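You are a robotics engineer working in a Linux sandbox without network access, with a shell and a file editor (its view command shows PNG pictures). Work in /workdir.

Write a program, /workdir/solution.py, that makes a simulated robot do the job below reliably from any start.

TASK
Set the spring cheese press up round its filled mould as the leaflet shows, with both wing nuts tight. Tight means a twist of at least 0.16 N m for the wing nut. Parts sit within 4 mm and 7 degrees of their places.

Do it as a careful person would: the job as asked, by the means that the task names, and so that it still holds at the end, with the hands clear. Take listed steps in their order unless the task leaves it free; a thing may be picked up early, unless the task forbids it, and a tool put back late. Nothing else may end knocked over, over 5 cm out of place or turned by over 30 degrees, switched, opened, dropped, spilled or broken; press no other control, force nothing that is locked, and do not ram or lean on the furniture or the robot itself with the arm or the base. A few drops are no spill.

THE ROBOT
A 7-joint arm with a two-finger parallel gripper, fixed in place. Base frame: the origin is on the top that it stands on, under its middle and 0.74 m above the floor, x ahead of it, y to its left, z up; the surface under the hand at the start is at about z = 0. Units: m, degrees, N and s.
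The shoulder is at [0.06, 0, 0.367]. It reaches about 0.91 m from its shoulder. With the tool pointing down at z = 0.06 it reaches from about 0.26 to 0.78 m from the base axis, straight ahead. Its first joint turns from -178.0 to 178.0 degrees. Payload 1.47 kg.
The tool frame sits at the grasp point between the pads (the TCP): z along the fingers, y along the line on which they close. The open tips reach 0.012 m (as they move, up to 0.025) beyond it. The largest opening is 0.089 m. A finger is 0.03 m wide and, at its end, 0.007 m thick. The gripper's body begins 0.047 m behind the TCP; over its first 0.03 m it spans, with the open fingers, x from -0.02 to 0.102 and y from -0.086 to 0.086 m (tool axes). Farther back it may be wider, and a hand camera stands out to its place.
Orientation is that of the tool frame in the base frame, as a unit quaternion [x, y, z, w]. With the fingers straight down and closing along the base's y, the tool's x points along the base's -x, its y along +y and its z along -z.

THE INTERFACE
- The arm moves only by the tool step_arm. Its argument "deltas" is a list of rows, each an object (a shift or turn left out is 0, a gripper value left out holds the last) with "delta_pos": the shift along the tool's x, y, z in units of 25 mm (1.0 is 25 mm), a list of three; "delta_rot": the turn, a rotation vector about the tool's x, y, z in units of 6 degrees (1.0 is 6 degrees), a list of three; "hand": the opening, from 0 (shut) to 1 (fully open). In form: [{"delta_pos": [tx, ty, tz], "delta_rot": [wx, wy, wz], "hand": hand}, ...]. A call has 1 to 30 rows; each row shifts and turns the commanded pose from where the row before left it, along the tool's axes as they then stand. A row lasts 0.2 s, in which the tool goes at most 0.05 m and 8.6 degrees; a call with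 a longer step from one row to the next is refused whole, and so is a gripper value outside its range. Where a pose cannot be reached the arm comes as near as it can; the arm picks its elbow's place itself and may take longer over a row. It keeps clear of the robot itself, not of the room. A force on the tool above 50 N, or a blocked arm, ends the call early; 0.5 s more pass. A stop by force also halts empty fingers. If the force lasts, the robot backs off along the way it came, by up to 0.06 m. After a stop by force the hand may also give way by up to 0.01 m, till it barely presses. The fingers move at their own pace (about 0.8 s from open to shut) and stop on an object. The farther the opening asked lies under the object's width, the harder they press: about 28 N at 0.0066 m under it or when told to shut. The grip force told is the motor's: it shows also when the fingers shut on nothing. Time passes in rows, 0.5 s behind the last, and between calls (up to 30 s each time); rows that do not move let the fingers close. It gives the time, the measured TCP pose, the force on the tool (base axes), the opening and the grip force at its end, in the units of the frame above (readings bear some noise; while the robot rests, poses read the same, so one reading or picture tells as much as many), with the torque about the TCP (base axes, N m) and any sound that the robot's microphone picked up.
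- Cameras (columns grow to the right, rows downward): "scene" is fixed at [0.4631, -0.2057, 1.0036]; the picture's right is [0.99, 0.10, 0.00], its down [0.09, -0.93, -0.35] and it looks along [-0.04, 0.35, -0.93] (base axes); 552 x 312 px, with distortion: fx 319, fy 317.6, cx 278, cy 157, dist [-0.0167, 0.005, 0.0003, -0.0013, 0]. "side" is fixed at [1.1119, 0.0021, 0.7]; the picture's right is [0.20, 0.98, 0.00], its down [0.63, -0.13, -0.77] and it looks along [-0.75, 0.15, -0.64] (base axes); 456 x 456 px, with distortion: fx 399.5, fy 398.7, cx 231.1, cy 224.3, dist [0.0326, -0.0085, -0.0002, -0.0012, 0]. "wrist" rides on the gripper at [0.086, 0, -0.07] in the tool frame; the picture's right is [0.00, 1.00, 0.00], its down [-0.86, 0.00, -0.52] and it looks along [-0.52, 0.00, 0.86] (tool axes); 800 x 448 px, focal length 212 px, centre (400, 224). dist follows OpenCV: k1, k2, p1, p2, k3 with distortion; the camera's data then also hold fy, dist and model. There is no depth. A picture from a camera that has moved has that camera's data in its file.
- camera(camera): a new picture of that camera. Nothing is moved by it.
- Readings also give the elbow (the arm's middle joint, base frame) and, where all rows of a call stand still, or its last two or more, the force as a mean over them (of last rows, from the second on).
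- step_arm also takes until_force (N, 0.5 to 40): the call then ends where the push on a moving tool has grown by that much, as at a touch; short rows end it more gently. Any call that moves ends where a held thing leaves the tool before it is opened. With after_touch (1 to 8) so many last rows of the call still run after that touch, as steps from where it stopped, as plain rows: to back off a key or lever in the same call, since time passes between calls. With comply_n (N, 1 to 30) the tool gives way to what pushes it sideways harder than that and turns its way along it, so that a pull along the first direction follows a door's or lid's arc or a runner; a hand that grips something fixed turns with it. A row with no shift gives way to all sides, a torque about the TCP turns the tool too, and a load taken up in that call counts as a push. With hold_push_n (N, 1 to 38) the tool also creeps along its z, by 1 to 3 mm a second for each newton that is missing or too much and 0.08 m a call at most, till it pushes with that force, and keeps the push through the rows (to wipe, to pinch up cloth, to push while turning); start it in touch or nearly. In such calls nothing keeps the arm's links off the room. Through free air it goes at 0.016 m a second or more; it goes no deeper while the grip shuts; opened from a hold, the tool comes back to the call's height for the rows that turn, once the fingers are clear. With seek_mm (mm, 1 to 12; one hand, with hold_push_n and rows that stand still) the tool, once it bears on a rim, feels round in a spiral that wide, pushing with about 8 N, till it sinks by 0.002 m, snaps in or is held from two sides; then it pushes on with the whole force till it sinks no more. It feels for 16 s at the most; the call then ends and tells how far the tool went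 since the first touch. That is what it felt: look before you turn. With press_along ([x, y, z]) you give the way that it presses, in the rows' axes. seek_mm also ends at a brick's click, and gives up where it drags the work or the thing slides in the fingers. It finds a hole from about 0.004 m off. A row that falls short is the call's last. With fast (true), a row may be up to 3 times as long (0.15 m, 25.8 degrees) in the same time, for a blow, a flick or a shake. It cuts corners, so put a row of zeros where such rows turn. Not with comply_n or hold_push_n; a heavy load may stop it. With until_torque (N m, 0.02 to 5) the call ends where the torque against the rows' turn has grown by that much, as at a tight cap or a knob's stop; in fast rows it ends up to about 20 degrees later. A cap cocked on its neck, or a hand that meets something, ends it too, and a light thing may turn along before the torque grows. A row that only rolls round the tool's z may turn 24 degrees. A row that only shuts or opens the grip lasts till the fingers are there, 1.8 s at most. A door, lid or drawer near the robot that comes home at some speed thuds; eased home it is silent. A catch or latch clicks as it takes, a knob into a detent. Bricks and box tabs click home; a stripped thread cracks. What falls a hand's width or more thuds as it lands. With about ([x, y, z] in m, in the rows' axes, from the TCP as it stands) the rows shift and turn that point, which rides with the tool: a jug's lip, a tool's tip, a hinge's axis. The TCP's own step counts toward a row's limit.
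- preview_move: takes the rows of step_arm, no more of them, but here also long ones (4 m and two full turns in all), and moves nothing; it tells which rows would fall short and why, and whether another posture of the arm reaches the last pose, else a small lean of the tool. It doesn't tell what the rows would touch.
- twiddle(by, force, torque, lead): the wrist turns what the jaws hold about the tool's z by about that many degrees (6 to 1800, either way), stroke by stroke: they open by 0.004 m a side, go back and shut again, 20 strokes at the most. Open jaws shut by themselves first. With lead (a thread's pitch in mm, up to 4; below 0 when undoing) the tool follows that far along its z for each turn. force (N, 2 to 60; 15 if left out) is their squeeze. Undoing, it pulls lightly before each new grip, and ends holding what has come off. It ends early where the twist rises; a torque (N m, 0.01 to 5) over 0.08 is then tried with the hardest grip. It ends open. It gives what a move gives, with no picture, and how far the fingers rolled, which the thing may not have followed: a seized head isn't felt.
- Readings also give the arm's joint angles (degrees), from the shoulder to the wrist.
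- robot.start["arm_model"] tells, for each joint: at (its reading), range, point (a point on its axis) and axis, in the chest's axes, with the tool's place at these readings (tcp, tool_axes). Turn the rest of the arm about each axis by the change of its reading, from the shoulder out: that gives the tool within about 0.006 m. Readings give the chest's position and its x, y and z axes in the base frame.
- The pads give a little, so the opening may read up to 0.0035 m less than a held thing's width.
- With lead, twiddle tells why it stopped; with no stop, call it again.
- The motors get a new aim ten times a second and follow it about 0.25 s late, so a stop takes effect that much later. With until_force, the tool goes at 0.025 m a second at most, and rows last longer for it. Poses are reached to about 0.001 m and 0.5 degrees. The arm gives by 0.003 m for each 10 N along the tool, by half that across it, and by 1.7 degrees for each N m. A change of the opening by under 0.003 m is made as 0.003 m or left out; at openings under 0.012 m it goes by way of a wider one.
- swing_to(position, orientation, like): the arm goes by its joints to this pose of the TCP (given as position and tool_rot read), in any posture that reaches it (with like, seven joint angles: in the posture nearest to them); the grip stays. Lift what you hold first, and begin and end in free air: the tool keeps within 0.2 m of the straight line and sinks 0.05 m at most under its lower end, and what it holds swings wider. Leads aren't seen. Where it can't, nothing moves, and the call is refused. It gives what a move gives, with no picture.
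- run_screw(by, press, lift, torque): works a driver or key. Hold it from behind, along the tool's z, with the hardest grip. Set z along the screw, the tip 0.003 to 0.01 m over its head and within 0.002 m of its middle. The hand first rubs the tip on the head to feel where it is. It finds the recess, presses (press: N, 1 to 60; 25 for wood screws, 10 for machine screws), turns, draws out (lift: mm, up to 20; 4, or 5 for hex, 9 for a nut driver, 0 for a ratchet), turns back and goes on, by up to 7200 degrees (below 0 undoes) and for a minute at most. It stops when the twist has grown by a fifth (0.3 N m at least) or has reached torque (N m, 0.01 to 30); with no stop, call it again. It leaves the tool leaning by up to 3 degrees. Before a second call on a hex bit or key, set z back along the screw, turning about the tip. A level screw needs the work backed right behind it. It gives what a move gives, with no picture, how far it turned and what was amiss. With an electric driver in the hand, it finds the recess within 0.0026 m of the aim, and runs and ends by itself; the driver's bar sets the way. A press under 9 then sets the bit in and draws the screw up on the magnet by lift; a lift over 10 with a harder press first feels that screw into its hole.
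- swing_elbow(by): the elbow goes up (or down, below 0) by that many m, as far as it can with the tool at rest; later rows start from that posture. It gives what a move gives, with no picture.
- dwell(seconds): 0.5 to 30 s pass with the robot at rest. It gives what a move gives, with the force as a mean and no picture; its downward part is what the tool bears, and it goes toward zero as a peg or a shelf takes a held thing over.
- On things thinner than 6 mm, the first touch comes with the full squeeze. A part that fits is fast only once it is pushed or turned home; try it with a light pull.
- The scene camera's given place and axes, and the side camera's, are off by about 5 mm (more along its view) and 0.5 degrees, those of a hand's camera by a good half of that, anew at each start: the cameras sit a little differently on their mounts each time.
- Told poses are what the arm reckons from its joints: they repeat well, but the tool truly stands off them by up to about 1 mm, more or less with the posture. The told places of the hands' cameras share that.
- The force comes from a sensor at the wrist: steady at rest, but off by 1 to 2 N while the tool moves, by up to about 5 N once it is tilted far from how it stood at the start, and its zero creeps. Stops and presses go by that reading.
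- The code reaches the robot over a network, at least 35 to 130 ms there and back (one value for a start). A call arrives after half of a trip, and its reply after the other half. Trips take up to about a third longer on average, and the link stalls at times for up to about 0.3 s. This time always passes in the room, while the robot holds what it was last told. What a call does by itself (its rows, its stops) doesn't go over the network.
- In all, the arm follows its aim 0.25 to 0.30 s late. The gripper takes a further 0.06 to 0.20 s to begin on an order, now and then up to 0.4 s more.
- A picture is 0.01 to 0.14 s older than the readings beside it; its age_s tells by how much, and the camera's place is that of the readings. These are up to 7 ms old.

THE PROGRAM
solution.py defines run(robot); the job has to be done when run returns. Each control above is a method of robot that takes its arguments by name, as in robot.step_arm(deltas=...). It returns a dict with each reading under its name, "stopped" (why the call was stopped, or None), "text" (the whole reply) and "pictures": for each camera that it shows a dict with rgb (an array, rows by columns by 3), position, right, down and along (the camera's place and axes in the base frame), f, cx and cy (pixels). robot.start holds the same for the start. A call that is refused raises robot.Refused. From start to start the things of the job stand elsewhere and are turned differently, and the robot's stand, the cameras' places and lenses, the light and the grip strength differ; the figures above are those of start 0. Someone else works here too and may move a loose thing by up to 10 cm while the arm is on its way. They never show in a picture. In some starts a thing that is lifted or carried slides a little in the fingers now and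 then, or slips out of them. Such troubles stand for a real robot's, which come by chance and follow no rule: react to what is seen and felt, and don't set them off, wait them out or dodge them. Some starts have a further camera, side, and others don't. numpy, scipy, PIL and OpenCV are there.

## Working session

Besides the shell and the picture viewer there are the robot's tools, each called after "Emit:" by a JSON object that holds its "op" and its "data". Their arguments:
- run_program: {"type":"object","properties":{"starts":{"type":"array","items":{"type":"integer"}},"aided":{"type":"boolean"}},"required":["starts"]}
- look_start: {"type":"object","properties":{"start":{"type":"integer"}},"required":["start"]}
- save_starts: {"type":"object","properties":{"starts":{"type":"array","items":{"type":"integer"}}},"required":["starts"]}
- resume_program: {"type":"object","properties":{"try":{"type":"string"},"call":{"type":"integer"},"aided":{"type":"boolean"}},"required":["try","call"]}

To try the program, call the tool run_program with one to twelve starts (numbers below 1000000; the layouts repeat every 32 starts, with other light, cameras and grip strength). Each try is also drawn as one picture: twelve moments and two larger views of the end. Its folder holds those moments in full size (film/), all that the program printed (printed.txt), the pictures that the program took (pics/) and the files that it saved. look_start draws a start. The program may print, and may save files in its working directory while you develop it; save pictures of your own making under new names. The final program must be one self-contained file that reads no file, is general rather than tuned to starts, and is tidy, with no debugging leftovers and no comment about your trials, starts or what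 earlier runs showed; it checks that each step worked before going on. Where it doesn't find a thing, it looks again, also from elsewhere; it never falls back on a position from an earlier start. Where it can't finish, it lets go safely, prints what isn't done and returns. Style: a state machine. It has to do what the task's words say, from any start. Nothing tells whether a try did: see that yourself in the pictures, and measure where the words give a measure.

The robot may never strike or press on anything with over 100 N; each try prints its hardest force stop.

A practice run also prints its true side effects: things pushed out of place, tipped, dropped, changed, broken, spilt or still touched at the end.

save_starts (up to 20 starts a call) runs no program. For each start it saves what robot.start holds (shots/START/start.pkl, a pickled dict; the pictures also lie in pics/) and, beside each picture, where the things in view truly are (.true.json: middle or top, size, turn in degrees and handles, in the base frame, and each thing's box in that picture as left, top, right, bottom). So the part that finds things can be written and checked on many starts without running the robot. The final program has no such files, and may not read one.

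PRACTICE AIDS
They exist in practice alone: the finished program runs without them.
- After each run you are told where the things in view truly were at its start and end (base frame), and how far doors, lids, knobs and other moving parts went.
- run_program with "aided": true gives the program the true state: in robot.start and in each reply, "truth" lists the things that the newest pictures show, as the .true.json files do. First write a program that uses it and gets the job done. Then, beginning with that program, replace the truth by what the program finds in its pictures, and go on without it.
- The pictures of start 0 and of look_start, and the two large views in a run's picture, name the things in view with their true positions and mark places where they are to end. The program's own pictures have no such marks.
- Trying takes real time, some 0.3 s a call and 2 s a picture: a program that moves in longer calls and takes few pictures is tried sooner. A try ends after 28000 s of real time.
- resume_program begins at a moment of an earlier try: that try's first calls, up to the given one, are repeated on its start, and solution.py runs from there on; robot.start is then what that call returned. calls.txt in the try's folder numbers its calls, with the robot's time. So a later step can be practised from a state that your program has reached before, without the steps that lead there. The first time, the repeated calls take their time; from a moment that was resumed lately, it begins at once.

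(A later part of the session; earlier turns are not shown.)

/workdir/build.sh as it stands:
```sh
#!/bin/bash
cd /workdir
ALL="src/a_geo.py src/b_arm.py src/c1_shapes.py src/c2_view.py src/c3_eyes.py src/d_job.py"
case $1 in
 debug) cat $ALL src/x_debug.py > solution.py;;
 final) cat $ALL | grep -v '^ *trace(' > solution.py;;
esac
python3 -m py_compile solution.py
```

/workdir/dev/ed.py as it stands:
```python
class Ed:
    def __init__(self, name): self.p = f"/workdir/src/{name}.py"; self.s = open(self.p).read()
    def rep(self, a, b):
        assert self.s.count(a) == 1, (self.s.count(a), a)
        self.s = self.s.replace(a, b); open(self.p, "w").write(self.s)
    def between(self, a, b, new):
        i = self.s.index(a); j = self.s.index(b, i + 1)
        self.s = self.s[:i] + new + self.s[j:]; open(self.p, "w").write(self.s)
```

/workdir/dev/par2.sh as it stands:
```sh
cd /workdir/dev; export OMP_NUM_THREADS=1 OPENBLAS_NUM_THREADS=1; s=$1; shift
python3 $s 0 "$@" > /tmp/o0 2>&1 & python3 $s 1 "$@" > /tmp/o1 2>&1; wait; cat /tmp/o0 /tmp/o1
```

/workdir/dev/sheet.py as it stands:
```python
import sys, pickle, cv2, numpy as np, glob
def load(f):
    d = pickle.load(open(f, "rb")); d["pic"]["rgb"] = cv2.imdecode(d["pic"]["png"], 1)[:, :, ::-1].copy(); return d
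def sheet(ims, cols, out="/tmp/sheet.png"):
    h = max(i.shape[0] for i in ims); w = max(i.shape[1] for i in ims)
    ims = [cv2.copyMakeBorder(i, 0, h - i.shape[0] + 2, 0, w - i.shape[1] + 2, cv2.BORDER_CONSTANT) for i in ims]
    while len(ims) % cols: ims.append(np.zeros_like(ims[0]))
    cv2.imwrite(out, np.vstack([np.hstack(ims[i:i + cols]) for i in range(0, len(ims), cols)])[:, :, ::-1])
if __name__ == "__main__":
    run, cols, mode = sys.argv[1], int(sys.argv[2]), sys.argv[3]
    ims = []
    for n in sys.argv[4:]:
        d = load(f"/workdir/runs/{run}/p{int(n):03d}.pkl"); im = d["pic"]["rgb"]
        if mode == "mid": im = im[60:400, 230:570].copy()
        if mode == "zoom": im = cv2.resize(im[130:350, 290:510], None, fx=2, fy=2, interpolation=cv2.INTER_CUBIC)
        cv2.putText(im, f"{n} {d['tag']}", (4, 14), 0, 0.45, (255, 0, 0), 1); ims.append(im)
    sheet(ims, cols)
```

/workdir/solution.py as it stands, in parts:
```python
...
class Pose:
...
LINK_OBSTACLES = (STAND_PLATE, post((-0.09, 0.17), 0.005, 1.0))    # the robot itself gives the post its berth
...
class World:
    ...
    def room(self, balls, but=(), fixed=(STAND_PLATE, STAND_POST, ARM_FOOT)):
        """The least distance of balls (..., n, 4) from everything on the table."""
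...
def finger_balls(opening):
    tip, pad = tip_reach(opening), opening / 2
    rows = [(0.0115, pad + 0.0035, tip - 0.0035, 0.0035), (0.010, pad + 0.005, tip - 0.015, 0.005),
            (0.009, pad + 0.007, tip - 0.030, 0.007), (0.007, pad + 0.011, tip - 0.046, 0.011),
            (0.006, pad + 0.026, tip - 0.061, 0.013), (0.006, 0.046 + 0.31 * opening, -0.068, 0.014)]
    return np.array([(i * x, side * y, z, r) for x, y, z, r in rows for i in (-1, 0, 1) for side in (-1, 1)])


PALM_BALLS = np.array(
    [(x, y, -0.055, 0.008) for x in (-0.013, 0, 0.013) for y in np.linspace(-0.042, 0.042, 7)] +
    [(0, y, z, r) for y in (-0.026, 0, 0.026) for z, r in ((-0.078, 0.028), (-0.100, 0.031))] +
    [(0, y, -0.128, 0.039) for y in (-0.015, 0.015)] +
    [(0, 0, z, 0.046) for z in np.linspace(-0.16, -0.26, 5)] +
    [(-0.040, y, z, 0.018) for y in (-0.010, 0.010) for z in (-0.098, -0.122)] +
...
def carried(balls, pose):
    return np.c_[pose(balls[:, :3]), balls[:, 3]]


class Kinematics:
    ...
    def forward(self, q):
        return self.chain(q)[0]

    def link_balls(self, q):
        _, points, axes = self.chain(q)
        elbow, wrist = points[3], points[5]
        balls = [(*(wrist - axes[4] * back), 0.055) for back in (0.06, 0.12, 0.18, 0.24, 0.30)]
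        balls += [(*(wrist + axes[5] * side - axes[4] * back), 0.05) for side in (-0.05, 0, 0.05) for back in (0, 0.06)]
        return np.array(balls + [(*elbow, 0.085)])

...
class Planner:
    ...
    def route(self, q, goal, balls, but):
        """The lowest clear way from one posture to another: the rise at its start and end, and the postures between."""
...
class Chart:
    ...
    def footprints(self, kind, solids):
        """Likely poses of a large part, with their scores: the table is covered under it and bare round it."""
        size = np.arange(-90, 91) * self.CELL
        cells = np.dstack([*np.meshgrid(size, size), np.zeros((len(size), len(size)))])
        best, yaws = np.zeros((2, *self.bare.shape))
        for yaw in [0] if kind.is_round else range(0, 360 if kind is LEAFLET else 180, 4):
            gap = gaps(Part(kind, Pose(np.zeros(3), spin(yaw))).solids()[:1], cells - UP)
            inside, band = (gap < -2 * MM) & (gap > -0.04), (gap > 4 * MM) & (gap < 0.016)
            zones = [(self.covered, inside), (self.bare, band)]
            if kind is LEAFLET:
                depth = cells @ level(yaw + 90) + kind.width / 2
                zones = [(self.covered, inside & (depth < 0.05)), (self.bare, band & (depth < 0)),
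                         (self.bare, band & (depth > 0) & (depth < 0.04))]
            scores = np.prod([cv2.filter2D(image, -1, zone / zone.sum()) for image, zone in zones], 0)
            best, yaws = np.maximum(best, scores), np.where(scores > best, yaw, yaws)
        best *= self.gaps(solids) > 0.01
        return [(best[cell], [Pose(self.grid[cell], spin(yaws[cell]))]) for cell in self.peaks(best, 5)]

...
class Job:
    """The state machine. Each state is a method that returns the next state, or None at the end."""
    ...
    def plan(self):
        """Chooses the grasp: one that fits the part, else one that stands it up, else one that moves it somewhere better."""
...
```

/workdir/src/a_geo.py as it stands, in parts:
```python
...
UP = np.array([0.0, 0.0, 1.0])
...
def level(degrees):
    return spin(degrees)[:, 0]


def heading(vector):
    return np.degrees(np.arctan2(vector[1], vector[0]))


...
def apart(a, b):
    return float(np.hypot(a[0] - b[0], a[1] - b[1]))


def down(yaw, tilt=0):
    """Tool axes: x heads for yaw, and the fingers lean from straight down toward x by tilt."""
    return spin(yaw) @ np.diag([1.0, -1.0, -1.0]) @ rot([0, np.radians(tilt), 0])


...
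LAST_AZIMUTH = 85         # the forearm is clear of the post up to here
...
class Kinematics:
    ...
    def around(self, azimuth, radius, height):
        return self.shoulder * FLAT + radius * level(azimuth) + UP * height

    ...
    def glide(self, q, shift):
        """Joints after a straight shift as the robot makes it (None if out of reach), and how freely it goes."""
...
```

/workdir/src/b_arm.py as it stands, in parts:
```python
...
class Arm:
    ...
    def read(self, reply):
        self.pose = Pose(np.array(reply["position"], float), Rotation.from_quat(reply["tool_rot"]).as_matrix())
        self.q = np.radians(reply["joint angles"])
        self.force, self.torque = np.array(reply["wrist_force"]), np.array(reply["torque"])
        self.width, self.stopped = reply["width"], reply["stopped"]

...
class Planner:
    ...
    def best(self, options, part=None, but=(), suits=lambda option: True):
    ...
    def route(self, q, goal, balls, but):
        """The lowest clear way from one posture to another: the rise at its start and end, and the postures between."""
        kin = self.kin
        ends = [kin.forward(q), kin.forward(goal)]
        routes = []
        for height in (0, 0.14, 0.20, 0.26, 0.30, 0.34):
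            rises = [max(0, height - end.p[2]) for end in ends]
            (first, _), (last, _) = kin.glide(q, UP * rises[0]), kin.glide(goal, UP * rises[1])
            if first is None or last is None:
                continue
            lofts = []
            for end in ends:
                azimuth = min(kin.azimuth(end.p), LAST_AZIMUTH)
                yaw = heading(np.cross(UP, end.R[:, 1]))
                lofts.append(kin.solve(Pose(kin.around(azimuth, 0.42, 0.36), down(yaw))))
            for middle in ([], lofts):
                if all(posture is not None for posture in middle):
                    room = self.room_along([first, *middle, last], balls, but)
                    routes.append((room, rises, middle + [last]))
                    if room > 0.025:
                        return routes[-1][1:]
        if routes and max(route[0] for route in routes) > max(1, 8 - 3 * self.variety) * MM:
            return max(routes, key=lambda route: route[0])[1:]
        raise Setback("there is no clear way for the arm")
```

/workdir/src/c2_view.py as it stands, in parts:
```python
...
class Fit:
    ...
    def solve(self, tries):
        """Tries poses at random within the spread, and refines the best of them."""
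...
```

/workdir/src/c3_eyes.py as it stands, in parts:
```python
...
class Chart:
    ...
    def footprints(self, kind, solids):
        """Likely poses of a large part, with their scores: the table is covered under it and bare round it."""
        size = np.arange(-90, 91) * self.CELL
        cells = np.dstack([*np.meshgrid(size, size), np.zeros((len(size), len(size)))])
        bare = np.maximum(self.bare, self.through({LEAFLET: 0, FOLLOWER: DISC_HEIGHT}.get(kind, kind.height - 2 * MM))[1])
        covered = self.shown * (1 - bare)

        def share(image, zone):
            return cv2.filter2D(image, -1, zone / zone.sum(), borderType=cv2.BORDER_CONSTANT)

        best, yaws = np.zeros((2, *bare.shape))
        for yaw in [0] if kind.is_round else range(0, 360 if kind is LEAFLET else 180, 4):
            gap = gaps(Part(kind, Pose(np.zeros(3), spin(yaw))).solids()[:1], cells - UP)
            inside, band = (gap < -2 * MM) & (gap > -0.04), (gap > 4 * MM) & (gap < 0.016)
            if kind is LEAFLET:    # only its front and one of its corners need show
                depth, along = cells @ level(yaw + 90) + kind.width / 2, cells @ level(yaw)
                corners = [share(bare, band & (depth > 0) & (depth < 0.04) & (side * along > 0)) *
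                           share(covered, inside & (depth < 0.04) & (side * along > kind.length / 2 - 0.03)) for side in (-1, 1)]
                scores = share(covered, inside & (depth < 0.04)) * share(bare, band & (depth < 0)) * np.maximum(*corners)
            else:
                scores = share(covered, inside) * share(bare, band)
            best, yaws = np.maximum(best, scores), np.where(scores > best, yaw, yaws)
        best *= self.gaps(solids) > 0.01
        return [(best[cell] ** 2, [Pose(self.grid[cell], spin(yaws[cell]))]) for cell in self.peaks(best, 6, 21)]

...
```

```bash
cd /workdir && grep -n "STATE\|SETBACK\|FIT wing\|HAND wing\|    wing nut" runs/022_start25/log.txt | sed -n '75,175p' | cut -c1-150
```

```text
382:STATE plan collar
383:STATE pick collar
394:STATE carry collar
398:STATE align collar
407:STATE enter collar
411:STATE lower collar
416:STATE check_fit collar
420:STATE note_fit collar
421:STATE choose collar
422:STATE plan collar
423:STATE pick collar
436:STATE carry collar
439:STATE align collar
448:STATE enter collar
452:STATE lower collar
457:STATE check_fit collar
461:STATE note_fit collar
462:STATE choose collar
463:STATE plan wing nut
464:STATE pick wing nut
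470:  FIT wing nut q 0.57 err [-0.1 -2.6  0.1] yaw -0.5 lean 90/90
473:  FIT wing nut q 0.54 err [ 1.1 -2.1  0.1] yaw -0.3 lean 90/90
477:STATE relocate wing nut
486:  FIT wing nut q 0.50 err [-0.2  1.  -0. ] yaw -0.2 lean 90/90
487:STATE plan wing nut
488:STATE pick wing nut
492:  FIT wing nut q 0.43 err [-2.1 -1.8 -0. ] yaw 6.7 lean 90/90
495:  FIT wing nut q 0.36 err [-1.6 -1.6 -0.1] yaw 7.1 lean 90/90
499:STATE stand_up wing nut
506:SETBACK stopped in row 3: the held thing left the tool; the commanded pose is now the measured one
507:STATE recover wing nut
510:STATE survey wing nut
531:    wing nut err [ 0.4 -2.9  0.9] yaw -6.0 lean 90/121
532:    wing nut err [-1.8 -1.8 -0. ] yaw 0.5 lean 90/90
533:STATE choose wing nut
534:STATE plan wing nut
535:STATE pick wing nut
541:  FIT wing nut q 0.40 err [-2.3 -3.7  0.9] yaw -2.1 lean 90/121
544:  FIT wing nut q 0.29 err [-2.4 -4.1  0.9] yaw -1.5 lean 90/121
548:STATE stand_up wing nut
559:  FIT wing nut q 0.42 err [-1.  -2.4  1. ] yaw -3.4 lean 90/121
560:STATE plan wing nut
561:STATE pick wing nut
565:  FIT wing nut q 0.40 err [ 2.  -2.9  1. ] yaw -2.2 lean 90/121
568:  FIT wing nut q 0.28 err [ 2.1 -2.9  1. ] yaw -1.0 lean 90/121
572:STATE stand_up wing nut
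581:  FIT wing nut q 0.19 err [-7.1 -4.   3.5] yaw -11.2 lean 0/121
582:STATE plan wing nut
583:STATE pick wing nut
587:  FIT wing nut q 0.28 err [1.2 0.6 1. ] yaw 12.5 lean 90/121
588:STATE plan wing nut
589:STATE pick wing nut
593:  FIT wing nut q 0.36 err [ 0.7 -1.5  1. ] yaw 1.3 lean 90/121
596:  FIT wing nut q 0.23 err [3.6 0.5 1. ] yaw -11.1 lean 90/121
597:STATE plan wing nut
598:STATE pick wing nut
604:  FIT wing nut q 0.30 err [ 2.5 -0.   1. ] yaw -11.2 lean 90/121
607:  FIT wing nut q 0.28 err [ 3.8 -1.4  1. ] yaw -4.1 lean 90/121
611:STATE stand_up wing nut
620:  FIT wing nut q 0.19 err [-7.  -4.5  3.5] yaw -10.2 lean 0/121
621:STATE plan wing nut
622:STATE pick wing nut
626:  FIT wing nut q 0.29 err [-1.1 -0.1  1. ] yaw 2.2 lean 90/121
627:STATE plan wing nut
628:SETBACK the wing nut cannot be taken the right way
629:STATE recover wing nut
632:STATE survey wing nut
652:    wing nut err [-2.2 -1.5  1. ] yaw -2.2 lean 90/121
653:    wing nut err [-1.5 -1.3 -0. ] yaw 0.2 lean 90/90
654:STATE choose wing nut
655:STATE plan wing nut
656:STATE pick wing nut
662:  FIT wing nut q 0.30 err [1.8 0.8 1. ] yaw -10.1 lean 90/121
665:  FIT wing nut q 0.27 err [ 1.  -1.7  0.9] yaw -3.8 lean 90/121
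669:STATE stand_up wing nut
678:  FIT wing nut q 0.16 err [-8.9 -5.1  3.5] yaw -15.4 lean 0/121
679:SETBACK the wing nut is not where it was
680:STATE recover wing nut
683:STATE survey wing nut
703:    wing nut err [-3.2 -1.   1. ] yaw -6.9 lean 90/121
704:    wing nut err [-1.4 -1.5  0.1] yaw -0.4 lean 90/90
705:STATE choose wing nut
706:STATE plan wing nut
707:STATE pick wing nut
713:  FIT wing nut q 0.30 err [1.9 1.2 1. ] yaw -11.2 lean 90/121
716:  FIT wing nut q 0.32 err [ 2.3 -1.2  0.9] yaw -4.7 lean 90/121
720:STATE stand_up wing nut
731:  FIT wing nut q 0.18 err [ 8.2 -1.3  3.5] yaw -15.5 lean 0/121
732:STATE plan wing nut
733:STATE pick wing nut
739:  FIT wing nut q 0.29 err [-1.2 -2.7  1. ] yaw 8.0 lean 90/121
740:STATE plan wing nut
741:STATE pick wing nut
745:  FIT wing nut q 0.37 err [-0.7 -1.3  1. ] yaw 0.7 lean 90/121
748:  FIT wing nut q 0.17 err [ -2.3 -12.5   1. ] yaw -40.5 lean 90/121
749:STATE plan wing nut
750:STATE pick wing nut
756:  FIT wing nut q 0.26 err [-0.9  1.4  1. ] yaw 9.3 lean 90/121
757:STATE plan wing nut
758:STATE pick wing nut
762:  FIT wing nut q 0.33 err [-2.4 -0.9  1. ] yaw 2.2 lean 90/121
```

```bash
cd /workdir && grep -n -A14 "STATE stand_up wing" runs/022_start19/log.txt | cut -c1-210 | head -40; grep -n -A14 "STATE stand_up wing" runs/022_start27/log.txt | cut -c1-210 | tail -34; grep -h -A13 "STATE stand_up" runs/02*/log.txt | grep "FIT\|SETBACK" | cut -c1-90 | sort | awk 'NR%1==0' | head -70
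```

```text
409:STATE stand_up wing nut
410-  348.0 follow p [0.493  0.2388 0.1405] e [0.2 0.2 0.3] [-0.   0.2  0.3] F [ 0.2  0.3 -0.3] T [-0.04  0.01 -0.01] w 0.0416 [  26   22    3  123   -2   36 -156]   
411-  353.5 swing p [0.4944 0.281  0.1402] e [0.3 0.2 0.2] [-0.2  0.   0.2] F [-0.2  0.5 -0.6] T [ 0.   -0.08 -0.09] w 0.0416 [ 29  47   0 144  -6 -76  -2]   
412-  354.3 follow p [0.4943 0.2811 0.1329] e [0.2 0.3 0.4] [-0.3  0.   0.2] F [-0.4  0.2 -0.6] T [ 0.02 -0.09 -0.06] w 0.0416 [ 29  49   1 143  -6 -76  -2]   
413-  355.5 follow p [0.4949 0.2816 0.0573] e [ 0.8  0.8 -0.2] [-0.3  0.   0.2] F [-0.2  0.1 -0.7] T [ 0.03 -0.09 -0.03] w 0.0416 [ 29  65   1 132  -6 -82  -3]   
414-  359.2 follow p [0.4942 0.2812 0.0328] e [0. 0. 0.] [0. 0. 0.] F [-0.3  0.4 -0.1] T [ 0.02 -0.11 -0.08] w 0.0416 [ 29  70   1 128  -6 -82  -4] stopped in row 14: the force on the tool changed by as much as
415-  360.2 set_jaws p [0.4941 0.2812 0.0327] e [-0.1  0.  -0.1] [0. 0. 0.] F [-0.2  0.2 -0.7] T [ 0.05 -0.12 -0.05] w 0.0545 [ 29  70   1 128  -6 -82  -4]   
416-  361.7 follow p [0.4942 0.2803 0.1322] e [ 0.  -0.9 -0.6] [0. 0. 0.] F [ 0.   0.4 -0.6] T [ 0.03 -0.09 -0.06] w 0.0545 [ 29  49   1 143  -6 -76  -3]   
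417-  PIC 53 
418-  FIT wing nut q 0.69 err [-0.3 -0.3 -0.5] yaw -0.4 lean 0/0
419-STATE plan wing nut
420-STATE pick wing nut
421-  363.1 set_jaws p [0.4942 0.2805 0.1321] e [ 0.  -0.7 -0.7] [0. 0. 0.] F [-0.2  0.3 -0.5] T [ 0.02 -0.09 -0.06] w 0.0344 [ 29  49   1 143  -6 -76  -3]   
422-  367.7 swing p [0.4962 0.2821 0.1285] e [0.5 0.4 0.7] [ 0.   0.  -0.2] F [-0.1  0.  -0.1] T [-0.01 -0.02  0.  ] w 0.0344 [ 34  27  -1 117   0  36  85]   
423-  PIC 54 
--
498:STATE stand_up wing nut
499-  443.2 follow p [0.487  0.306  0.1409] e [ 0.1 -0.1  0.4] [0.  0.3 0.2] F [ 0.1 -0.2 -0.5] T [ 0.03 -0.01 -0.01] w 0.0413 [ 34  26   2 115  -1  39 -74]   
500-  447.8 swing p [0.4931 0.2819 0.1405] e [-0.1  0.1  0.5] [ 0.1  0.  -0.1] F [ 0.1  0.2 -0.8] T [ 0.02 -0.09 -0.04] w 0.0408 [ 43  48   1 142  23 -74   3]   
501-  448.6 follow p [0.4933 0.2824 0.1324] e [ 0.1  0.6 -0.1] [ 0.1  0.2 -0.1] F [ 0.   0.1 -1. ] T [ 0.03 -0.12 -0.02] w 0.0408 [ 43  49   1 141  23 -75   3]   
502-  449.8 follow p [0.493  0.2818 0.0575] e [-0.2  0.  -0. ] [ 0.1  0.  -0.1] F [ 0.1  0.2 -0.9] T [ 0.03 -0.11 -0.03] w 0.0408 [ 43  65   1 130  22 -80   6]   
503-  453.4 follow p [0.4931 0.2819 0.0315] e [0. 0. 0.] [0. 0. 0.] F [ 0.3  0.3 -0.5] T [ 0.01 -0.07 -0.03] w 0.0304 [ 43  70   0 126  22 -80   6] stopped in row 14: the held thing left the tool; the commanded
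504-  454.5 set_jaws p [0.493  0.2819 0.0314] e [-0.1  0.  -0.1] [0. 0. 0.] F [ 0.1  0.1 -0.5] T [ 0.02 -0.08 -0.02] w 0.0545 [ 43  70   0 126  22 -80   6]   
505-  455.9 follow p [0.4931 0.282  0.1321] e [0.  0.1 0.6] [0. 0. 0.] F [-0.1  0.3 -0.5] T [ 0.01 -0.09 -0.06] w 0.0545 [ 43  49   2 141  23 -75   3]   
506-  PIC 64 
507-  FIT wing nut q 0.08 err [ 3.8 11.6 -0.5] yaw 77.4 lean 0/0
508-SETBACK the wing nut is not where it was
509-STATE recover wing nut
510-  457.4 rest p [0.4932 0.2821 0.1317] e [0.1 0.2 0.2] [-0.  -0.  -0.2] F [ 0.2  0.4 -0.6] T [ 0.01 -0.09 -0.05] w 0.0545 [ 43  49   2 141  23 -75   3]   
511-  459.8 follow p [0.4926 0.282  0.263 ] e [-0.6 -0.1  0. ] [0.  0.  0.2] F [ 0.   0.3 -0.4] T [ 0.01 -0.07 -0.04] w 0.0545 [ 44  20   3 152  29 -58  -6]   
512-STATE survey wing nut
468-  401.4 swing p [ 0.0327 -0.504   0.1285] e [ 0.  -0.   0.7] [ 0.1 -0.1 -0.1] F [-0.5  0.4 -1.2] T [-0.06 -0.05  0.  ] w 0.0346 [-95  24   2 121  -1  35  86]   
469-  PIC 62 
--
541:STATE stand_up wing nut
542-  469.5 follow p [ 0.0559 -0.5142  0.1399] e [-0.4 -0.  -0. ] [ 0.1  0.1 -0.2] F [ 0.   0.4 -1.3] T [-0.06  0.    0.  ] w 0.0407 [-87  24  -3 118   2  38 -64]   
543-  474.1 swing p [ 0.031  -0.5008  0.1403] e [0.2 0.3 0.3] [0.  0.3 0.1] F [ 0.6 -0.1 -1.9] T [-0.21  0.06 -0.08] w 0.0407 [-96  47  -2 146  -9 -78  -1]   
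544-  474.9 follow p [ 0.0309 -0.5013  0.1333] e [ 0.1 -0.2  0.5] [0.  0.3 0.1] F [ 0.9 -0.2 -1.7] T [-0.18  0.07 -0.11] w 0.0407 [-96  49  -2 145  -9 -79  -1]   
545-  476.1 follow p [ 0.0309 -0.5007  0.058 ] e [0.1 0.4 0.2] [0.  0.3 0.1] F [ 0.7 -0.3 -1.7] T [-0.16  0.07 -0.08] w 0.0407 [-95  65  -2 134  -8 -84  -1]   
546-  479.6 follow p [ 0.0309 -0.5012  0.0323] e [0. 0. 0.] [0. 0. 0.] F [ 0.2  0.1 -1.2] T [-0.15  0.04 -0.02] w 0.0296 [-95  70  -2 130  -8 -85  -1] stopped in row 14: the held thing left the tool; the comman
547-  480.8 set_jaws p [ 0.0309 -0.5012  0.0323] e [0. 0. 0.] [0. 0. 0.] F [ 0.6  0.1 -1.4] T [-0.18  0.06 -0.06] w 0.0536 [-95  70  -2 130  -8 -85  -1]   
548-  482.1 follow p [ 0.031  -0.5005  0.1321] e [ 0.1  0.7 -0.2] [0.  0.  0.1] F [ 0.6 -0.2 -1.3] T [-0.16  0.06 -0.06] w 0.0536 [-94  49  -4 145  -9 -79   1]   
549-  PIC 72 
550-  FIT wing nut q 0.11 err [ -4.3 -13.8  -0. ] yaw -19.8 lean 90/90
551-SETBACK the wing nut is not where it was
552-STATE recover wing nut
553-  483.6 rest p [ 0.031  -0.5009  0.132 ] e [ 0.1  0.3 -0.3] [-0.1 -0.1  0. ] F [ 0.7 -0.1 -1.4] T [-0.18  0.06 -0.08] w 0.0536 [-94  49  -4 145  -9 -79   1]   
554-  486.0 follow p [ 0.0311 -0.5003  0.2633] e [0.1 0.6 0.3] [0.1 0.1 0. ] F [ 0.5 -0.2 -1.5] T [-0.17  0.06 -0.06] w 0.0536 [-94  17  -5 157 -13 -60   3]   
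555-STATE survey wing nut
--
591:STATE stand_up wing nut
592-  529.7 follow p [ 0.0528 -0.4814  0.1405] e [0.2 0.3 0.5] [ 0.2 -0.1  0.1] F [-0.6  0.3 -1.2] T [-0.07 -0.08  0.  ] w 0.041 [-88  20  -2 126   2  35 -94]   
593-  534.4 swing p [ 0.0121 -0.5035  0.1407] e [-0.5  0.3  0.7] [-0.1 -0.  -0.2] F [ 0.3 -0.3 -1.5] T [-0.14  0.05 -0.04] w 0.041 [-99  47  -2 145 -12 -78  -1]   
594-  535.2 follow p [ 0.0123 -0.5042  0.1332] e [-0.3 -0.4  0.3] [-0.1 -0.  -0.2] F [ 0.3  0.1 -1.6] T [-0.19  0.04 -0.02] w 0.041 [-99  49  -2 144 -12 -78  -1]   
595-  536.4 follow p [ 0.0126 -0.5037  0.0575] e [-0.   0.1 -0.4] [-0.1  0.1 -0.1] F [ 0.7 -0.1 -1.7] T [-0.18  0.07 -0.08] w 0.041 [-99  65  -2 133 -10 -84  -2]   
596-  539.9 follow p [ 0.0129 -0.5045  0.0342] e [0. 0. 0.] [0. 0. 0.] F [ 0.4 -0.1 -1.4] T [-0.23  0.03 -0.01] w 0.041 [-98  70  -2 129 -10 -84  -2] stopped in row 14: the force on the tool changed by as much 
597-  541.1 set_jaws p [ 0.0129 -0.5044  0.0342] e [0.  0.1 0. ] [0. 0. 0.] F [ 0.4  0.1 -1.4] T [-0.18  0.05 -0.05] w 0.0543 [-98  70  -2 129 -10 -84  -2]   
598-  542.5 follow p [ 0.013  -0.5044  0.1347] e [0.1 0.1 0.5] [ 0.1  0.1 -0. ] F [ 0.9  0.  -1.5] T [-0.2   0.08 -0.11] w 0.0543 [-97  49  -4 144 -11 -78   0]   
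599-  PIC 81 
600-  FIT wing nut q 0.55 err [ 1.2  0.1 -0.5] yaw 0.1 lean 0/0
601-STATE plan wing nut
602-STATE pick wing nut
603-  543.8 set_jaws p [ 0.0129 -0.5044  0.1346] e [0.  0.1 0.4] [0.2 0.  0.1] F [ 0.5  0.1 -1.7] T [-0.23  0.05 -0.05] w 0.0346 [-97  49  -4 144 -11 -78   0]   
604-  548.4 swing p [ 0.0127 -0.5063  0.128 ] e [ 0.5 -0.4  0.2] [ 0.1 -0.  -0.1] F [-0.1  0.6 -1.4] T [-0.09 -0.01  0.  ] w 0.0346 [-93  25  -2 120   2  35  97]   
605-  PIC 82 
  FIT wing nut q 0.08 err [ 3.8 11.6 -0.5] yaw 77.4 lean 0/0
  FIT wing nut q 0.11 err [ -4.3 -13.8  -0. ] yaw -19.8 lean 90/90
  FIT wing nut q 0.16 err [-8.9 -5.1  3.5] yaw -15.4 lean 0/121
  FIT wing nut q 0.18 err [ 8.2 -1.3  3.5] yaw -15.5 lean 0/121
  FIT wing nut q 0.19 err [-7.  -4.5  3.5] yaw -10.2 lean 0/121
  FIT wing nut q 0.19 err [-7.1 -4.   3.5] yaw -11.2 lean 0/121
  FIT wing nut q 0.42 err [-1.  -2.4  1. ] yaw -3.4 lean 90/121
  FIT wing nut q 0.48 err [-1.8 -1.3 -0.5] yaw 0.3 lean 0/0
  FIT wing nut q 0.49 err [-1.1 -1.2 -0.5] yaw -0.5 lean 0/0
  FIT wing nut q 0.50 err [-0.  -0.4 -0.5] yaw -0.5 lean 0/0
  FIT wing nut q 0.51 err [-0.1 -0.1 -0.5] yaw -1.1 lean 0/0
  FIT wing nut q 0.52 err [ 1.   0.6 -0.5] yaw -0.7 lean 0/0
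  FIT wing nut q 0.52 err [-0.  -0.6 -0.5] yaw -0.8 lean 0/0
  FIT wing nut q 0.53 err [-0.3 -0.4 -0.5] yaw -0.4 lean 0/0
  FIT wing nut q 0.53 err [-1.5 -0.7 -0.5] yaw -0.6 lean 0/0
  FIT wing nut q 0.54 err [ 0.7  1.  -0.5] yaw 0.0 lean 0/0
  FIT wing nut q 0.54 err [-1.1  0.4 -0.5] yaw -0.6 lean 0/0
  FIT wing nut q 0.54 err [-1.3 -0.3 -0.5] yaw -0.1 lean 0/0
  FIT wing nut q 0.54 err [-1.7 -0.4 -0.5] yaw -0.7 lean 0/0
  FIT wing nut q 0.55 err [ 0.3  0.3 -0.5] yaw 0.1 lean 0/0
  FIT wing nut q 0.55 err [ 0.9  0.4 -0.5] yaw -0.7 lean 0/0
  FIT wing nut q 0.55 err [ 1.2  0.1 -0.5] yaw 0.1 lean 0/0
  FIT wing nut q 0.55 err [-0.4 -0.2 -0.5] yaw -0.2 lean 0/0
  FIT wing nut q 0.55 err [-0.9  1.1 -0.5] yaw -0.6 lean 0/0
  FIT wing nut q 0.56 err [-0.4 -0.4 -0.5] yaw -0.2 lean 0/0
  FIT wing nut q 0.56 err [-0.9  0.1 -0.5] yaw -0.0 lean 0/0
  FIT wing nut q 0.56 err [-0.9  0.4 -0.5] yaw -0.0 lean 0/0
  FIT wing nut q 0.57 err [-1.   1.  -0.5] yaw -0.0 lean 0/0
  FIT wing nut q 0.57 err [-1.1  1.2 -0.5] yaw 0.1 lean 0/0
  FIT wing nut q 0.57 err [-1.6  0.3 -0.5] yaw 0.4 lean 0/0
  FIT wing nut q 0.58 err [ 0.7  2.8 -0.5] yaw 0.3 lean 0/0
  FIT wing nut q 0.58 err [ 1.3  2.1 -0.5] yaw 0.4 lean 0/0
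  FIT wing nut q 0.59 err [-0.6  0.1 -0.5] yaw -0.0 lean 0/0
  FIT wing nut q 0.59 err [-0.6  0.3 -0.5] yaw -0.0 lean 0/0
  FIT wing nut q 0.59 err [-1.2  0.2 -0.5] yaw 0.2 lean 0/0
  FIT wing nut q 0.60 err [ 0.4  0.4 -0.5] yaw 0.1 lean 0/0
  FIT wing nut q 0.61 err [-0.4 -0.8 -0.5] yaw 0.1 lean 0/0
  FIT wing nut q 0.61 err [-0.8 -1.2 -0.5] yaw 0.0 lean 0/0
  FIT wing nut q 0.61 err [-1.   0.2 -0.5] yaw 0.2 lean 0/0
  FIT wing nut q 0.62 err [-0.2 -1.  -0.5] yaw -0.1 lean 0/0
  FIT wing nut q 0.62 err [-1.2  0.2 -0.5] yaw -0.2 lean 0/0
  FIT wing nut q 0.63 err [-0.4 -0.9 -0.5] yaw 0.1 lean 0/0
  FIT wing nut q 0.63 err [-1.   0.2 -0.5] yaw 0.0 lean 0/0
  FIT wing nut q 0.64 err [-0.5 -0.3 -0.5] yaw -0.3 lean 0/0
  FIT wing nut q 0.64 err [-1.4 -0.7 -0.5] yaw 0.2 lean 0/0
  FIT wing nut q 0.64 err [-2.   0.3 -0.5] yaw 0.3 lean 0/0
  FIT wing nut q 0.65 err [ 0.1 -1.1 -0.5] yaw 0.3 lean 0/0
  FIT wing nut q 0.65 err [-0.6 -0.3 -0.5] yaw 0.1 lean 0/0
  FIT wing nut q 0.65 err [-0.7 -0.  -0.5] yaw 0.5 lean 0/0
  FIT wing nut q 0.66 err [-0.6 -0.4 -0.5] yaw 0.2 lean 0/0
  FIT wing nut q 0.69 err [-0.3 -0.3 -0.5] yaw -0.4 lean 0/0
SETBACK stopped in row 3: the held thing left the tool; the commanded pose is now the meas
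SETBACK the wing nut is not where it was
SETBACK the wing nut is not where it was
SETBACK the wing nut is not where it was
```

```bash
cd /workdir && grep -n "SETBACK" -B8 runs/022_start20/log.txt | cut -c1-170 | head -40; sed -n '/FOUND/,/STATE choose/p' runs/022_start20/log.txt | grep -v "swing\|PIC\|follow" | head -32 | cut -c1-120; python3 dev/sheet.py 022_start20 2 full 7 8 9 10
```

```text
60-    collar err [ 0.9 -0.4 -0.6] yaw 0.0 lean 0/0
61-    collar err [ 0.8 -0.5 -0.7] yaw 0.0 lean 0/0
62-    wing nut err [ 0.3 -0.8 -0. ] yaw -0.6 lean 90/90
63-    wing nut err [ 0.3 -1.9  0. ] yaw 0.3 lean 90/90
64-STATE choose None
65-STATE plan drip dish
66-STATE pick drip dish
67-  53.6 set_jaws p [0.3746 0.1747 0.3101] e [-0.2 -0.3  0.1] [0. 0. 0.] F [ 0.6 -0.4 -0.1] T [0.06 0.09 0.  ] w 0.0235 [ 29 -20   0 140   0  60 -60]   
68:SETBACK there is no clear way for the arm
--
104-    collar err [ 1.4 -0.8 -0.5] yaw 0.0 lean 0/0
105-    collar err [ 1.  -0.2 -0.6] yaw 0.0 lean 0/0
106-    wing nut err [ 1. -2. -0.] yaw 0.4 lean 90/90
107-    wing nut err [ 0.9 -0.9  0. ] yaw -1.0 lean 90/90
108-STATE choose drip dish
109-STATE plan drip dish
110-STATE pick drip dish
111-  89.3 set_jaws p [ 0.3745 -0.175   0.3098] e [-0.3 -0.1 -0.2] [0.1 0.1 0.1] F [-0.2 -0.5  0. ] T [ 0.08 -0.03 -0.01] w 0.0239 [-29 -20   0 140   0  60  35]   
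112:SETBACK there is no clear way for the arm
--
148-    collar err [ 1.2  1.  -0.5] yaw 0.0 lean 0/0
149-    collar err [ 0.4  0.8 -0.5] yaw 0.0 lean 0/0
150-    wing nut err [ 0.5  0.2 -0. ] yaw -0.7 lean 90/90
151-    wing nut err [ 1.1 -1.6  0. ] yaw 0.6 lean 90/90
152-STATE choose drip dish
153-STATE plan drip dish
154-STATE pick drip dish
155-  125.0 set_jaws p [0.4043 0.1047 0.3101] e [-0.4  0.1  0.1] [0.1 0.2 0.2] F [ 0.2 -0.3 -0.3] T [0.05 0.02 0.  ] w 0.0235 [ 18 -20  -1 140   0  60 -35]   
156:SETBACK there is no clear way for the arm
--
352-  306.8 follow p [0.1943 0.3969 0.0591] e [-0.7 -0.  -0.1] [-0.1  0.1  0. ] F [ 0.6 -0.4 -0.6] T [0.06 0.08 0.02] w 0.0481 [ 70  25   1 138  -1  17  47]   [('until_fo
353-  PIC 48 
354-  FIT cross bar q 0.78 err [-1.1  1.2 -0.6] yaw 0.2 lean 0/0
355-  308.8 follow p [0.1952 0.3971 0.0293] e [ 0.3 -0.1  0.1] [-0.1  0.1  0. ] F [ 0.2 -0.1 -0.1] T [0.02 0.02 0.02] w 0.0481 [ 70  30   1 137  -1  13  47]   [('until_fo
356-  310.1 set_jaws p [0.1951 0.3971 0.0294] e [ 0.2 -0.1  0.2] [-0.1  0.1  0. ] F [ 0.1 -0.1 -0.1] T [0.03 0.02 0.01] w 0.03 [ 70  30   1 137  -1  13  47]   
357-  311.1 follow p [0.1952 0.3966 0.0549] e [ 0.3 -0.6  0.7] [-0.1  0.1  0. ] F [ 0.4  0.  -0.2] T [0.   0.04 0.02] w 0.0288 [ 70  25   1 138  -1  16  47]   
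358-STATE carry cross bar
359-  311.8 swing p [0.1952 0.397  0.0548] e [0. 0. 0.] [0. 0. 0.] F [ 0.3 -0.1 -0.4] T [0.01 0.03 0.02] w 0.0181 [ 70  26   1 138  -1  16  47] the held thing left the to
360:SETBACK the held thing left the tool; the commanded pose is now the measured one
  FOUND 
    base err [ 0.9  0.9 -0.2] yaw 0.2 lean 0/0
    leaflet err [ 5.  -2.8  0.1] yaw -0.1 lean 0/0
    drip dish NONE
    mould NONE
    cross bar NONE
    spring NONE
    spring NONE
    collar NONE
    collar NONE
    wing nut NONE
    wing nut NONE
STATE survey None
  17.9 set_jaws p [ 0.3215 -0.2759  0.3301] e [0.1 0.1 0.1] [ 0.2 -0.1 -0. ] F [ 0.3  0.  -1. ] T [ 0.02  0.05 -0.01] w 
  MOUNT [-1.8747 -1.7388 -4.3332] [-0.1262  0.1352  0.4661] -0.02499999999999958 4.691171
  CANDIDATES base [0.47, 0.0, 0.06, 0.05, 0.06]
  CANDIDATES leaflet [0.42, 0.14, 0.07, 0.11, 0.12]
  CANDIDATES cross bar [0.66, 0.0, 0.0, 0.0, 0.04]
  CANDIDATES drip dish [0.39, 0.12, 0.13, 0.04, 0.03]
  CANDIDATES mould [0.57, 0.09, 0.05, 0.04, 0.03]
  CANDIDATES wing nut [0.45, 0.55, 0.05, 0.06, 0.06, 0.06]
  CANDIDATES collar [0.71, 0.65, 0.14, 0.1, 0.05, 0.11]
  CANDIDATES spring [0.41, 0.29, 0.05, 0.02, 0.01, 0.03]
  FOUND 
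    base err [ 0.7 -0.1 -0. ] yaw 0.4 lean 0/0
    leaflet err [ 0.4 -0.2  0.1] yaw -0.1 lean 0/0
    drip dish err [ 1.8 -0.3  0. ] yaw 0.0 lean 0/0
    mould err [ 0.8 -0.6  0. ] yaw 0.0 lean 0/0
    cross bar err [ 0.8 -0.9  0.1] yaw 0.1 lean 0/0
    spring err [ 0.9 -1.9  0. ] yaw 0.0 lean 0/0
    spring err [0.8 0.1 0. ] yaw 0.0 lean 0/0
    collar err [ 0.9 -0.4 -0.6] yaw 0.0 lean 0/0
```

View /tmp/sheet.png

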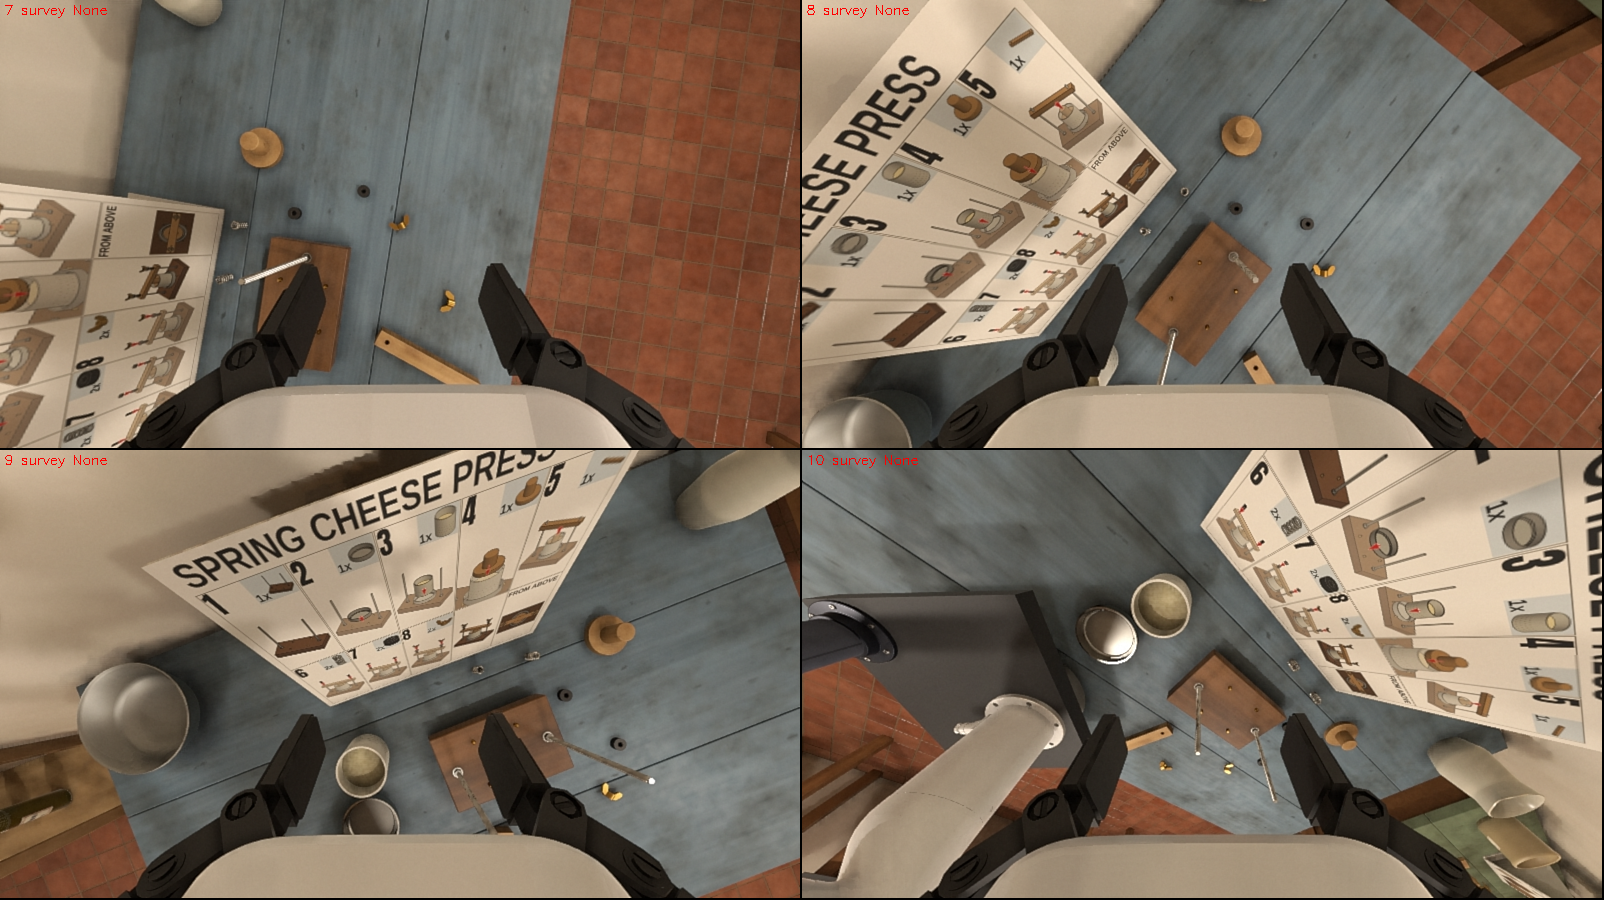

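```bash
cd /workdir && ./build.sh debug && cat > dev/b5.py <<'EOF'
import sys, pickle; sys.path.insert(0, "/workdir")
from solution import *
import solution as S
S.trace = lambda *a: None
st = pickle.load(open("/workdir/shots/20/start.pkl", "rb"))
class R: start = st
j = Job(R); d = pickle.load(open("/workdir/runs/022_start20/p011.pkl", "rb")); w = j.world
for p, (pose, fitted) in zip([w.base, w.leaflet] + w.steps, d["belief"]["parts"]): p.pose = Pose(*pose)
j.part = w.steps[0]; j.plan(); g = j.grasp; kin = j.arm.kin
print(g.pose.p, g.pose.yaw, g.pose.lean, g.cost, np.degrees(g.above), np.degrees(d["q"]))
balls = np.vstack([finger_balls(g.opening), PALM_BALLS])
inner = j.planner.room_along
def ra(postures, balls, but):
    r = inner(postures, balls, but); print(len(postures), round(r, 4), [np.degrees(p).round().astype(int).tolist() for p in postures])
    out = []
    for a, b in zip(postures, postures[1:]):
        for t in np.linspace(0, 1, 6):
            q = a + (b - a) * t; out.append("%.0f/%.0f" % (w.room(carried(balls, kin.forward(q))) * 1e3, w.room(kin.link_balls(q), (), LINK_OBSTACLES) * 1e3))
    print("    ", *out)
    return r
j.planner.room_along = ra
try: print(j.planner.route(d["q"], g.above, balls, []))
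except Setback as e: print(e)
EOF
python3 dev/b5.py
```

```text
[0.2452 0.0958 0.0356] 59.99999999999999 169.99999999999997 1.0 [ 97.5624  66.6462 -95.4568 171.4643 -91.4991 -74.735   44.316 ] [ 29.1 -20.2  -0.1 140.   -0.1  60.2 -60. ]
2 0.0061 [[29, -20, 0, 140, 0, 60, -60], [98, 67, -95, 171, -91, -75, 44]]
     163/132 107/156 47/110 9/70 17/93 61/105
4 0.002 [[29, -20, 0, 140, 0, 60, -60], [29, -11, 0, 123, 0, 68, -60], [27, -11, 0, 123, 0, 68, -33], [98, 67, -95, 171, -91, -75, 44]]
     163/132 174/132 186/132 178/133 167/135 156/136 156/136 150/136 146/136 142/136 139/136 137/136 137/136 67/165 40/119 9/64 10/91 61/105
2 0.0054 [[29, -20, 0, 140, 0, 60, -60], [98, 67, -97, 171, -93, -75, 45]]
     163/132 107/156 47/109 7/72 15/95 61/103
4 0.0021 [[29, -20, 0, 140, 0, 60, -60], [29, -11, 0, 123, 0, 68, -60], [27, -11, 0, 123, 0, 68, -33], [98, 67, -97, 171, -93, -75, 45]]
     163/132 174/132 186/132 178/133 167/135 156/136 156/136 150/136 146/136 142/136 139/136 137/136 137/136 67/165 40/118 10/65 9/94 61/103
2 -0.0174 [[29, -20, 0, 140, 0, 60, -60], [101, 71, -113, 167, -108, -83, 52]]
     163/132 103/159 39/104 -7/85 -1/134 61/88
4 -0.0158 [[29, -20, 0, 140, 0, 60, -60], [29, -11, 0, 123, 0, 68, -60], [27, -11, 0, 123, 0, 68, -33], [101, 71, -113, 167, -108, -83, 52]]
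     163/132 174/132 186/132 178/133 167/135 156/136 156/136 150/136 146/136 142/136 139/136 137/136 137/136 70/168 49/104 9/76 -1/137 61/88
2 -0.0011 [[29, -20, 0, 140, 0, 60, -60], [101, 73, -125, 161, -120, -90, 56]]
     163/132 103/161 52/100 2/102 2/133 69/85
4 0.0053 [[29, -20, 0, 140, 0, 60, -60], [29, -11, 0, 123, 0, 68, -60], [27, -11, 0, 123, 0, 68, -33], [101, 73, -125, 161, -120, -90, 56]]
     163/132 174/132 186/132 178/133 167/135 156/136 156/136 150/136 146/136 142/136 139/136 137/136 137/136 75/170 59/104 38/97 11/137 69/85
there is no clear way for the arm
```

```bash
cd /workdir && python3 - <<'EOF'
import sys; sys.path.insert(0, "/workdir/dev")
from ed import Ed
e = Ed("c3_eyes")
e.rep("return [(best[cell] ** 2, [Pose", "return [(best[cell], [Pose")
e.rep("""                scores = share(covered, inside & (depth < 0.04)) * share(bare, band & (depth < 0)) * np.maximum(*corners)
""", """                scores = (share(covered, inside & (depth < 0.04)) * share(bare, band & (depth < 0)) * np.maximum(*corners)) ** 2
""")
e = Ed("b_arm")
e.between("            lofts = []\n", "                if all(posture is not None", '''            lofts, outward = [], []
            for end, posture in zip(ends, (first, last)):
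                azimuth = min(kin.azimuth(end.p), LAST_AZIMUTH)
                yaw = heading(np.cross(UP, end.R[:, 1]))
                lofts.append(kin.solve(Pose(kin.around(azimuth, 0.42, 0.36), down(yaw))))
                outward.append(kin.glide(posture, level(azimuth) * max(0, 0.34 - apart(end.p, kin.shoulder)))[0])
            for middle in ([], lofts, outward):
''')
EOF
./build.sh debug; python3 dev/b5.py | grep -v "^   " | cut -c1-200;  python3 - <<'EOF'
import re
L = open("/workdir/runs/022_start20/log.txt").read().split("\n")
print("\n".join(l[:170] for l in L[196:222]))
EOF
```

```text
[0.2452 0.0958 0.0356] 59.99999999999999 169.99999999999997 1.0 [ 97.5624  66.6462 -95.4568 171.4643 -91.4991 -74.735   44.316 ] [ 29.1 -20.2  -0.1 140.   -0.1  60.2 -60. ]
2 0.0061 [[29, -20, 0, 140, 0, 60, -60], [98, 67, -95, 171, -91, -75, 44]]
4 0.002 [[29, -20, 0, 140, 0, 60, -60], [29, -11, 0, 123, 0, 68, -60], [27, -11, 0, 123, 0, 68, -33], [98, 67, -95, 171, -91, -75, 44]]
4 0.0234 [[29, -20, 0, 140, 0, 60, -60], [29, -20, 0, 140, 0, 60, -60], [88, 68, -86, 143, -92, -74, 65], [98, 67, -95, 171, -91, -75, 44]]
2 0.0054 [[29, -20, 0, 140, 0, 60, -60], [98, 67, -97, 171, -93, -75, 45]]
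4 0.0021 [[29, -20, 0, 140, 0, 60, -60], [29, -11, 0, 123, 0, 68, -60], [27, -11, 0, 123, 0, 68, -33], [98, 67, -97, 171, -93, -75, 45]]
4 0.024 [[29, -20, 0, 140, 0, 60, -60], [29, -20, 0, 140, 0, 60, -60], [88, 68, -87, 143, -92, -75, 65], [98, 67, -97, 171, -93, -75, 45]]
2 -0.0174 [[29, -20, 0, 140, 0, 60, -60], [101, 71, -113, 167, -108, -83, 52]]
4 -0.0158 [[29, -20, 0, 140, 0, 60, -60], [29, -11, 0, 123, 0, 68, -60], [27, -11, 0, 123, 0, 68, -33], [101, 71, -113, 167, -108, -83, 52]]
4 0.032 [[29, -20, 0, 140, 0, 60, -60], [29, -20, 0, 140, 0, 60, -60], [90, 70, -98, 140, -100, -83, 69], [101, 71, -113, 167, -108, -83, 52]]
([0, np.float64(0.06434875289863723)], [array([ 0.5079, -0.3526, -0.0017,  2.4435, -0.0017,  1.0507, -1.0472]), array([ 1.5737,  1.2217, -1.7115,  2.4441, -1.7373, -1.4529,  1.2046]), array([ 1.7691, 
STATE plan drip dish
STATE pick drip dish
  157.4 set_jaws p [ 0.3313 -0.2365  0.31  ] e [-0.2  0.2  0. ] [ 0.1 -0.1  0.2] F [-0.2 -0.1 -0.2] T [ 0.01 -0.03  0.01] w 0.0239 [-42 -20   1 140   0  60  59]   
  158.6 swing p [ 0.3767 -0.2764  0.3602] e [ 0.  -0.3  0.2] [ 0.1 -0.1 -0. ] F [ 0.   0.  -0.3] T [-0.01 -0.01  0.01] w 0.0239 [-42 -10   0 123   0  68  60]   
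  161.6 swing p [0.4365 0.1861 0.36  ] e [-0.6  0.7  0. ] [-0.5  0.   0.1] F [ 0.2 -0.5 -0.5] T [0.09 0.02 0.01] w 0.0239 [ 26 -10   0 123   0  68  26]   
  163.3 swing p [0.2081 0.0728 0.1378] e [-0.2 -0.   0.2] [-0.1 -0.2  0.1] F [ 0.5 -0.1 -0.6] T [ 0.02  0.1  -0.01] w 0.0239 [ 22 -11  -6 165   9  55  10]   
  PIC 29 
  FIT drip dish q 0.56 err [ 0.4  0.  -0.2] yaw 0.0 lean 0/0
  166.9 follow p [0.2085 0.073  0.068 ] e [ 0.2 -0.5  0.4] [-0.1 -0.2  0.3] F [-0.2 -0.1 -0.3] T [ 0.02 -0.02  0.  ] w 0.0239 [ 23   8  -4 164  16  37   3]   [('until_for
  PIC 30 
  FIT drip dish q 0.52 err [ 0.4 -0.  -0.5] yaw 0.0 lean 0/0
  168.9 follow p [0.2087 0.0734 0.0379] e [ 0.4 -0.   0.3] [-0.1 -0.2  0.1] F [ 0.5 -0.3 -0.1] T [ 0.04  0.06 -0.01] w 0.0239 [ 22  17  -2 162  20  31   0]   [('until_for
  170.1 set_jaws p [0.2087 0.0733 0.0379] e [ 0.4 -0.1  0.3] [-0.3 -0.2  0.3] F [ 0.2 -0.3 -0.1] T [-0.07  0.03  0.01] w 0.004 [ 22  17  -2 162  20  31   0]   
  171.2 follow p [0.2081 0.0733 0.0624] e [-0.2 -0.1 -0.2] [-0.1  0.1  0.1] F [ 0.4 -0.6 -2.1] T [ 0.02  0.08 -0.05] w 0.004 [ 23  10  -4 164  17  36   2]   
  172.0 follow p [0.2206 0.0786 0.0625] e [-0.1  0.1 -0.1] [-0.1  0.1  0.1] F [ 0.1 -0.2 -1.5] T [-0.02 -0.01 -0.02] w 0.004 [ 23  12  -4 161  16  38   3]   
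STATE carry drip dish
  173.8 follow p [0.2197 0.0783 0.2003] e [-1.  -0.2  0.1] [-0.2  0.1  0.2] F [-0.4 -0.1 -1.8] T [-0.04 -0.03 -0.01] w 0.004 [ 21 -21  -5 160   7  70  13]   
  175.5 swing p [0.4379 0.1848 0.3601] e [0.5 0.1 0.1] [ 0.  -0.1  0. ] F [-0.2 -0.5 -1.8] T [ 0.01 -0.02  0.  ] w 0.004 [ 23 -11   3 123   1  68  25]   
  179.0 swing p [ 0.4801 -0.0174  0.3601] e [ 0.2 -0.5  0.1] [-0.   0.2 -0.1] F [ 0.  -0.3 -1.4] T [ 0.04 -0.07  0.01] w 0.004 [   0  -10   -2  123    0   68 -108]   
  180.6 swing p [ 0.4761 -0.017   0.2611] e [ 0.1 -0.2 -0.2] [ 0.1  0.2 -0. ] F [ 0.2  0.  -1. ] T [ 0.06 -0.03 -0.01] w 0.004 [  0  -6  10 139 -38  51 -70]   
STATE align drip dish
  PIC 31 
  HAND drip dish q 0.52 err [ 1.  -0.5 -0.3] yaw 0.0 lean 1/1
  FIT base q 0.53 err [ 1.3  0.1 -0.2] yaw 0.3 lean 0/0
  188.1 follow p [ 0.4774 -0.0206  0.0953] e [0.2 0.2 0.2] [ 0.1 -0.  -0. ] F [ 0.1 -0.2 -1.4] T [ 0.05 -0.06 -0.01] w 0.004 [  4  19   1 138 -64  32 -42]   [('until_forc
  PIC 32 
```

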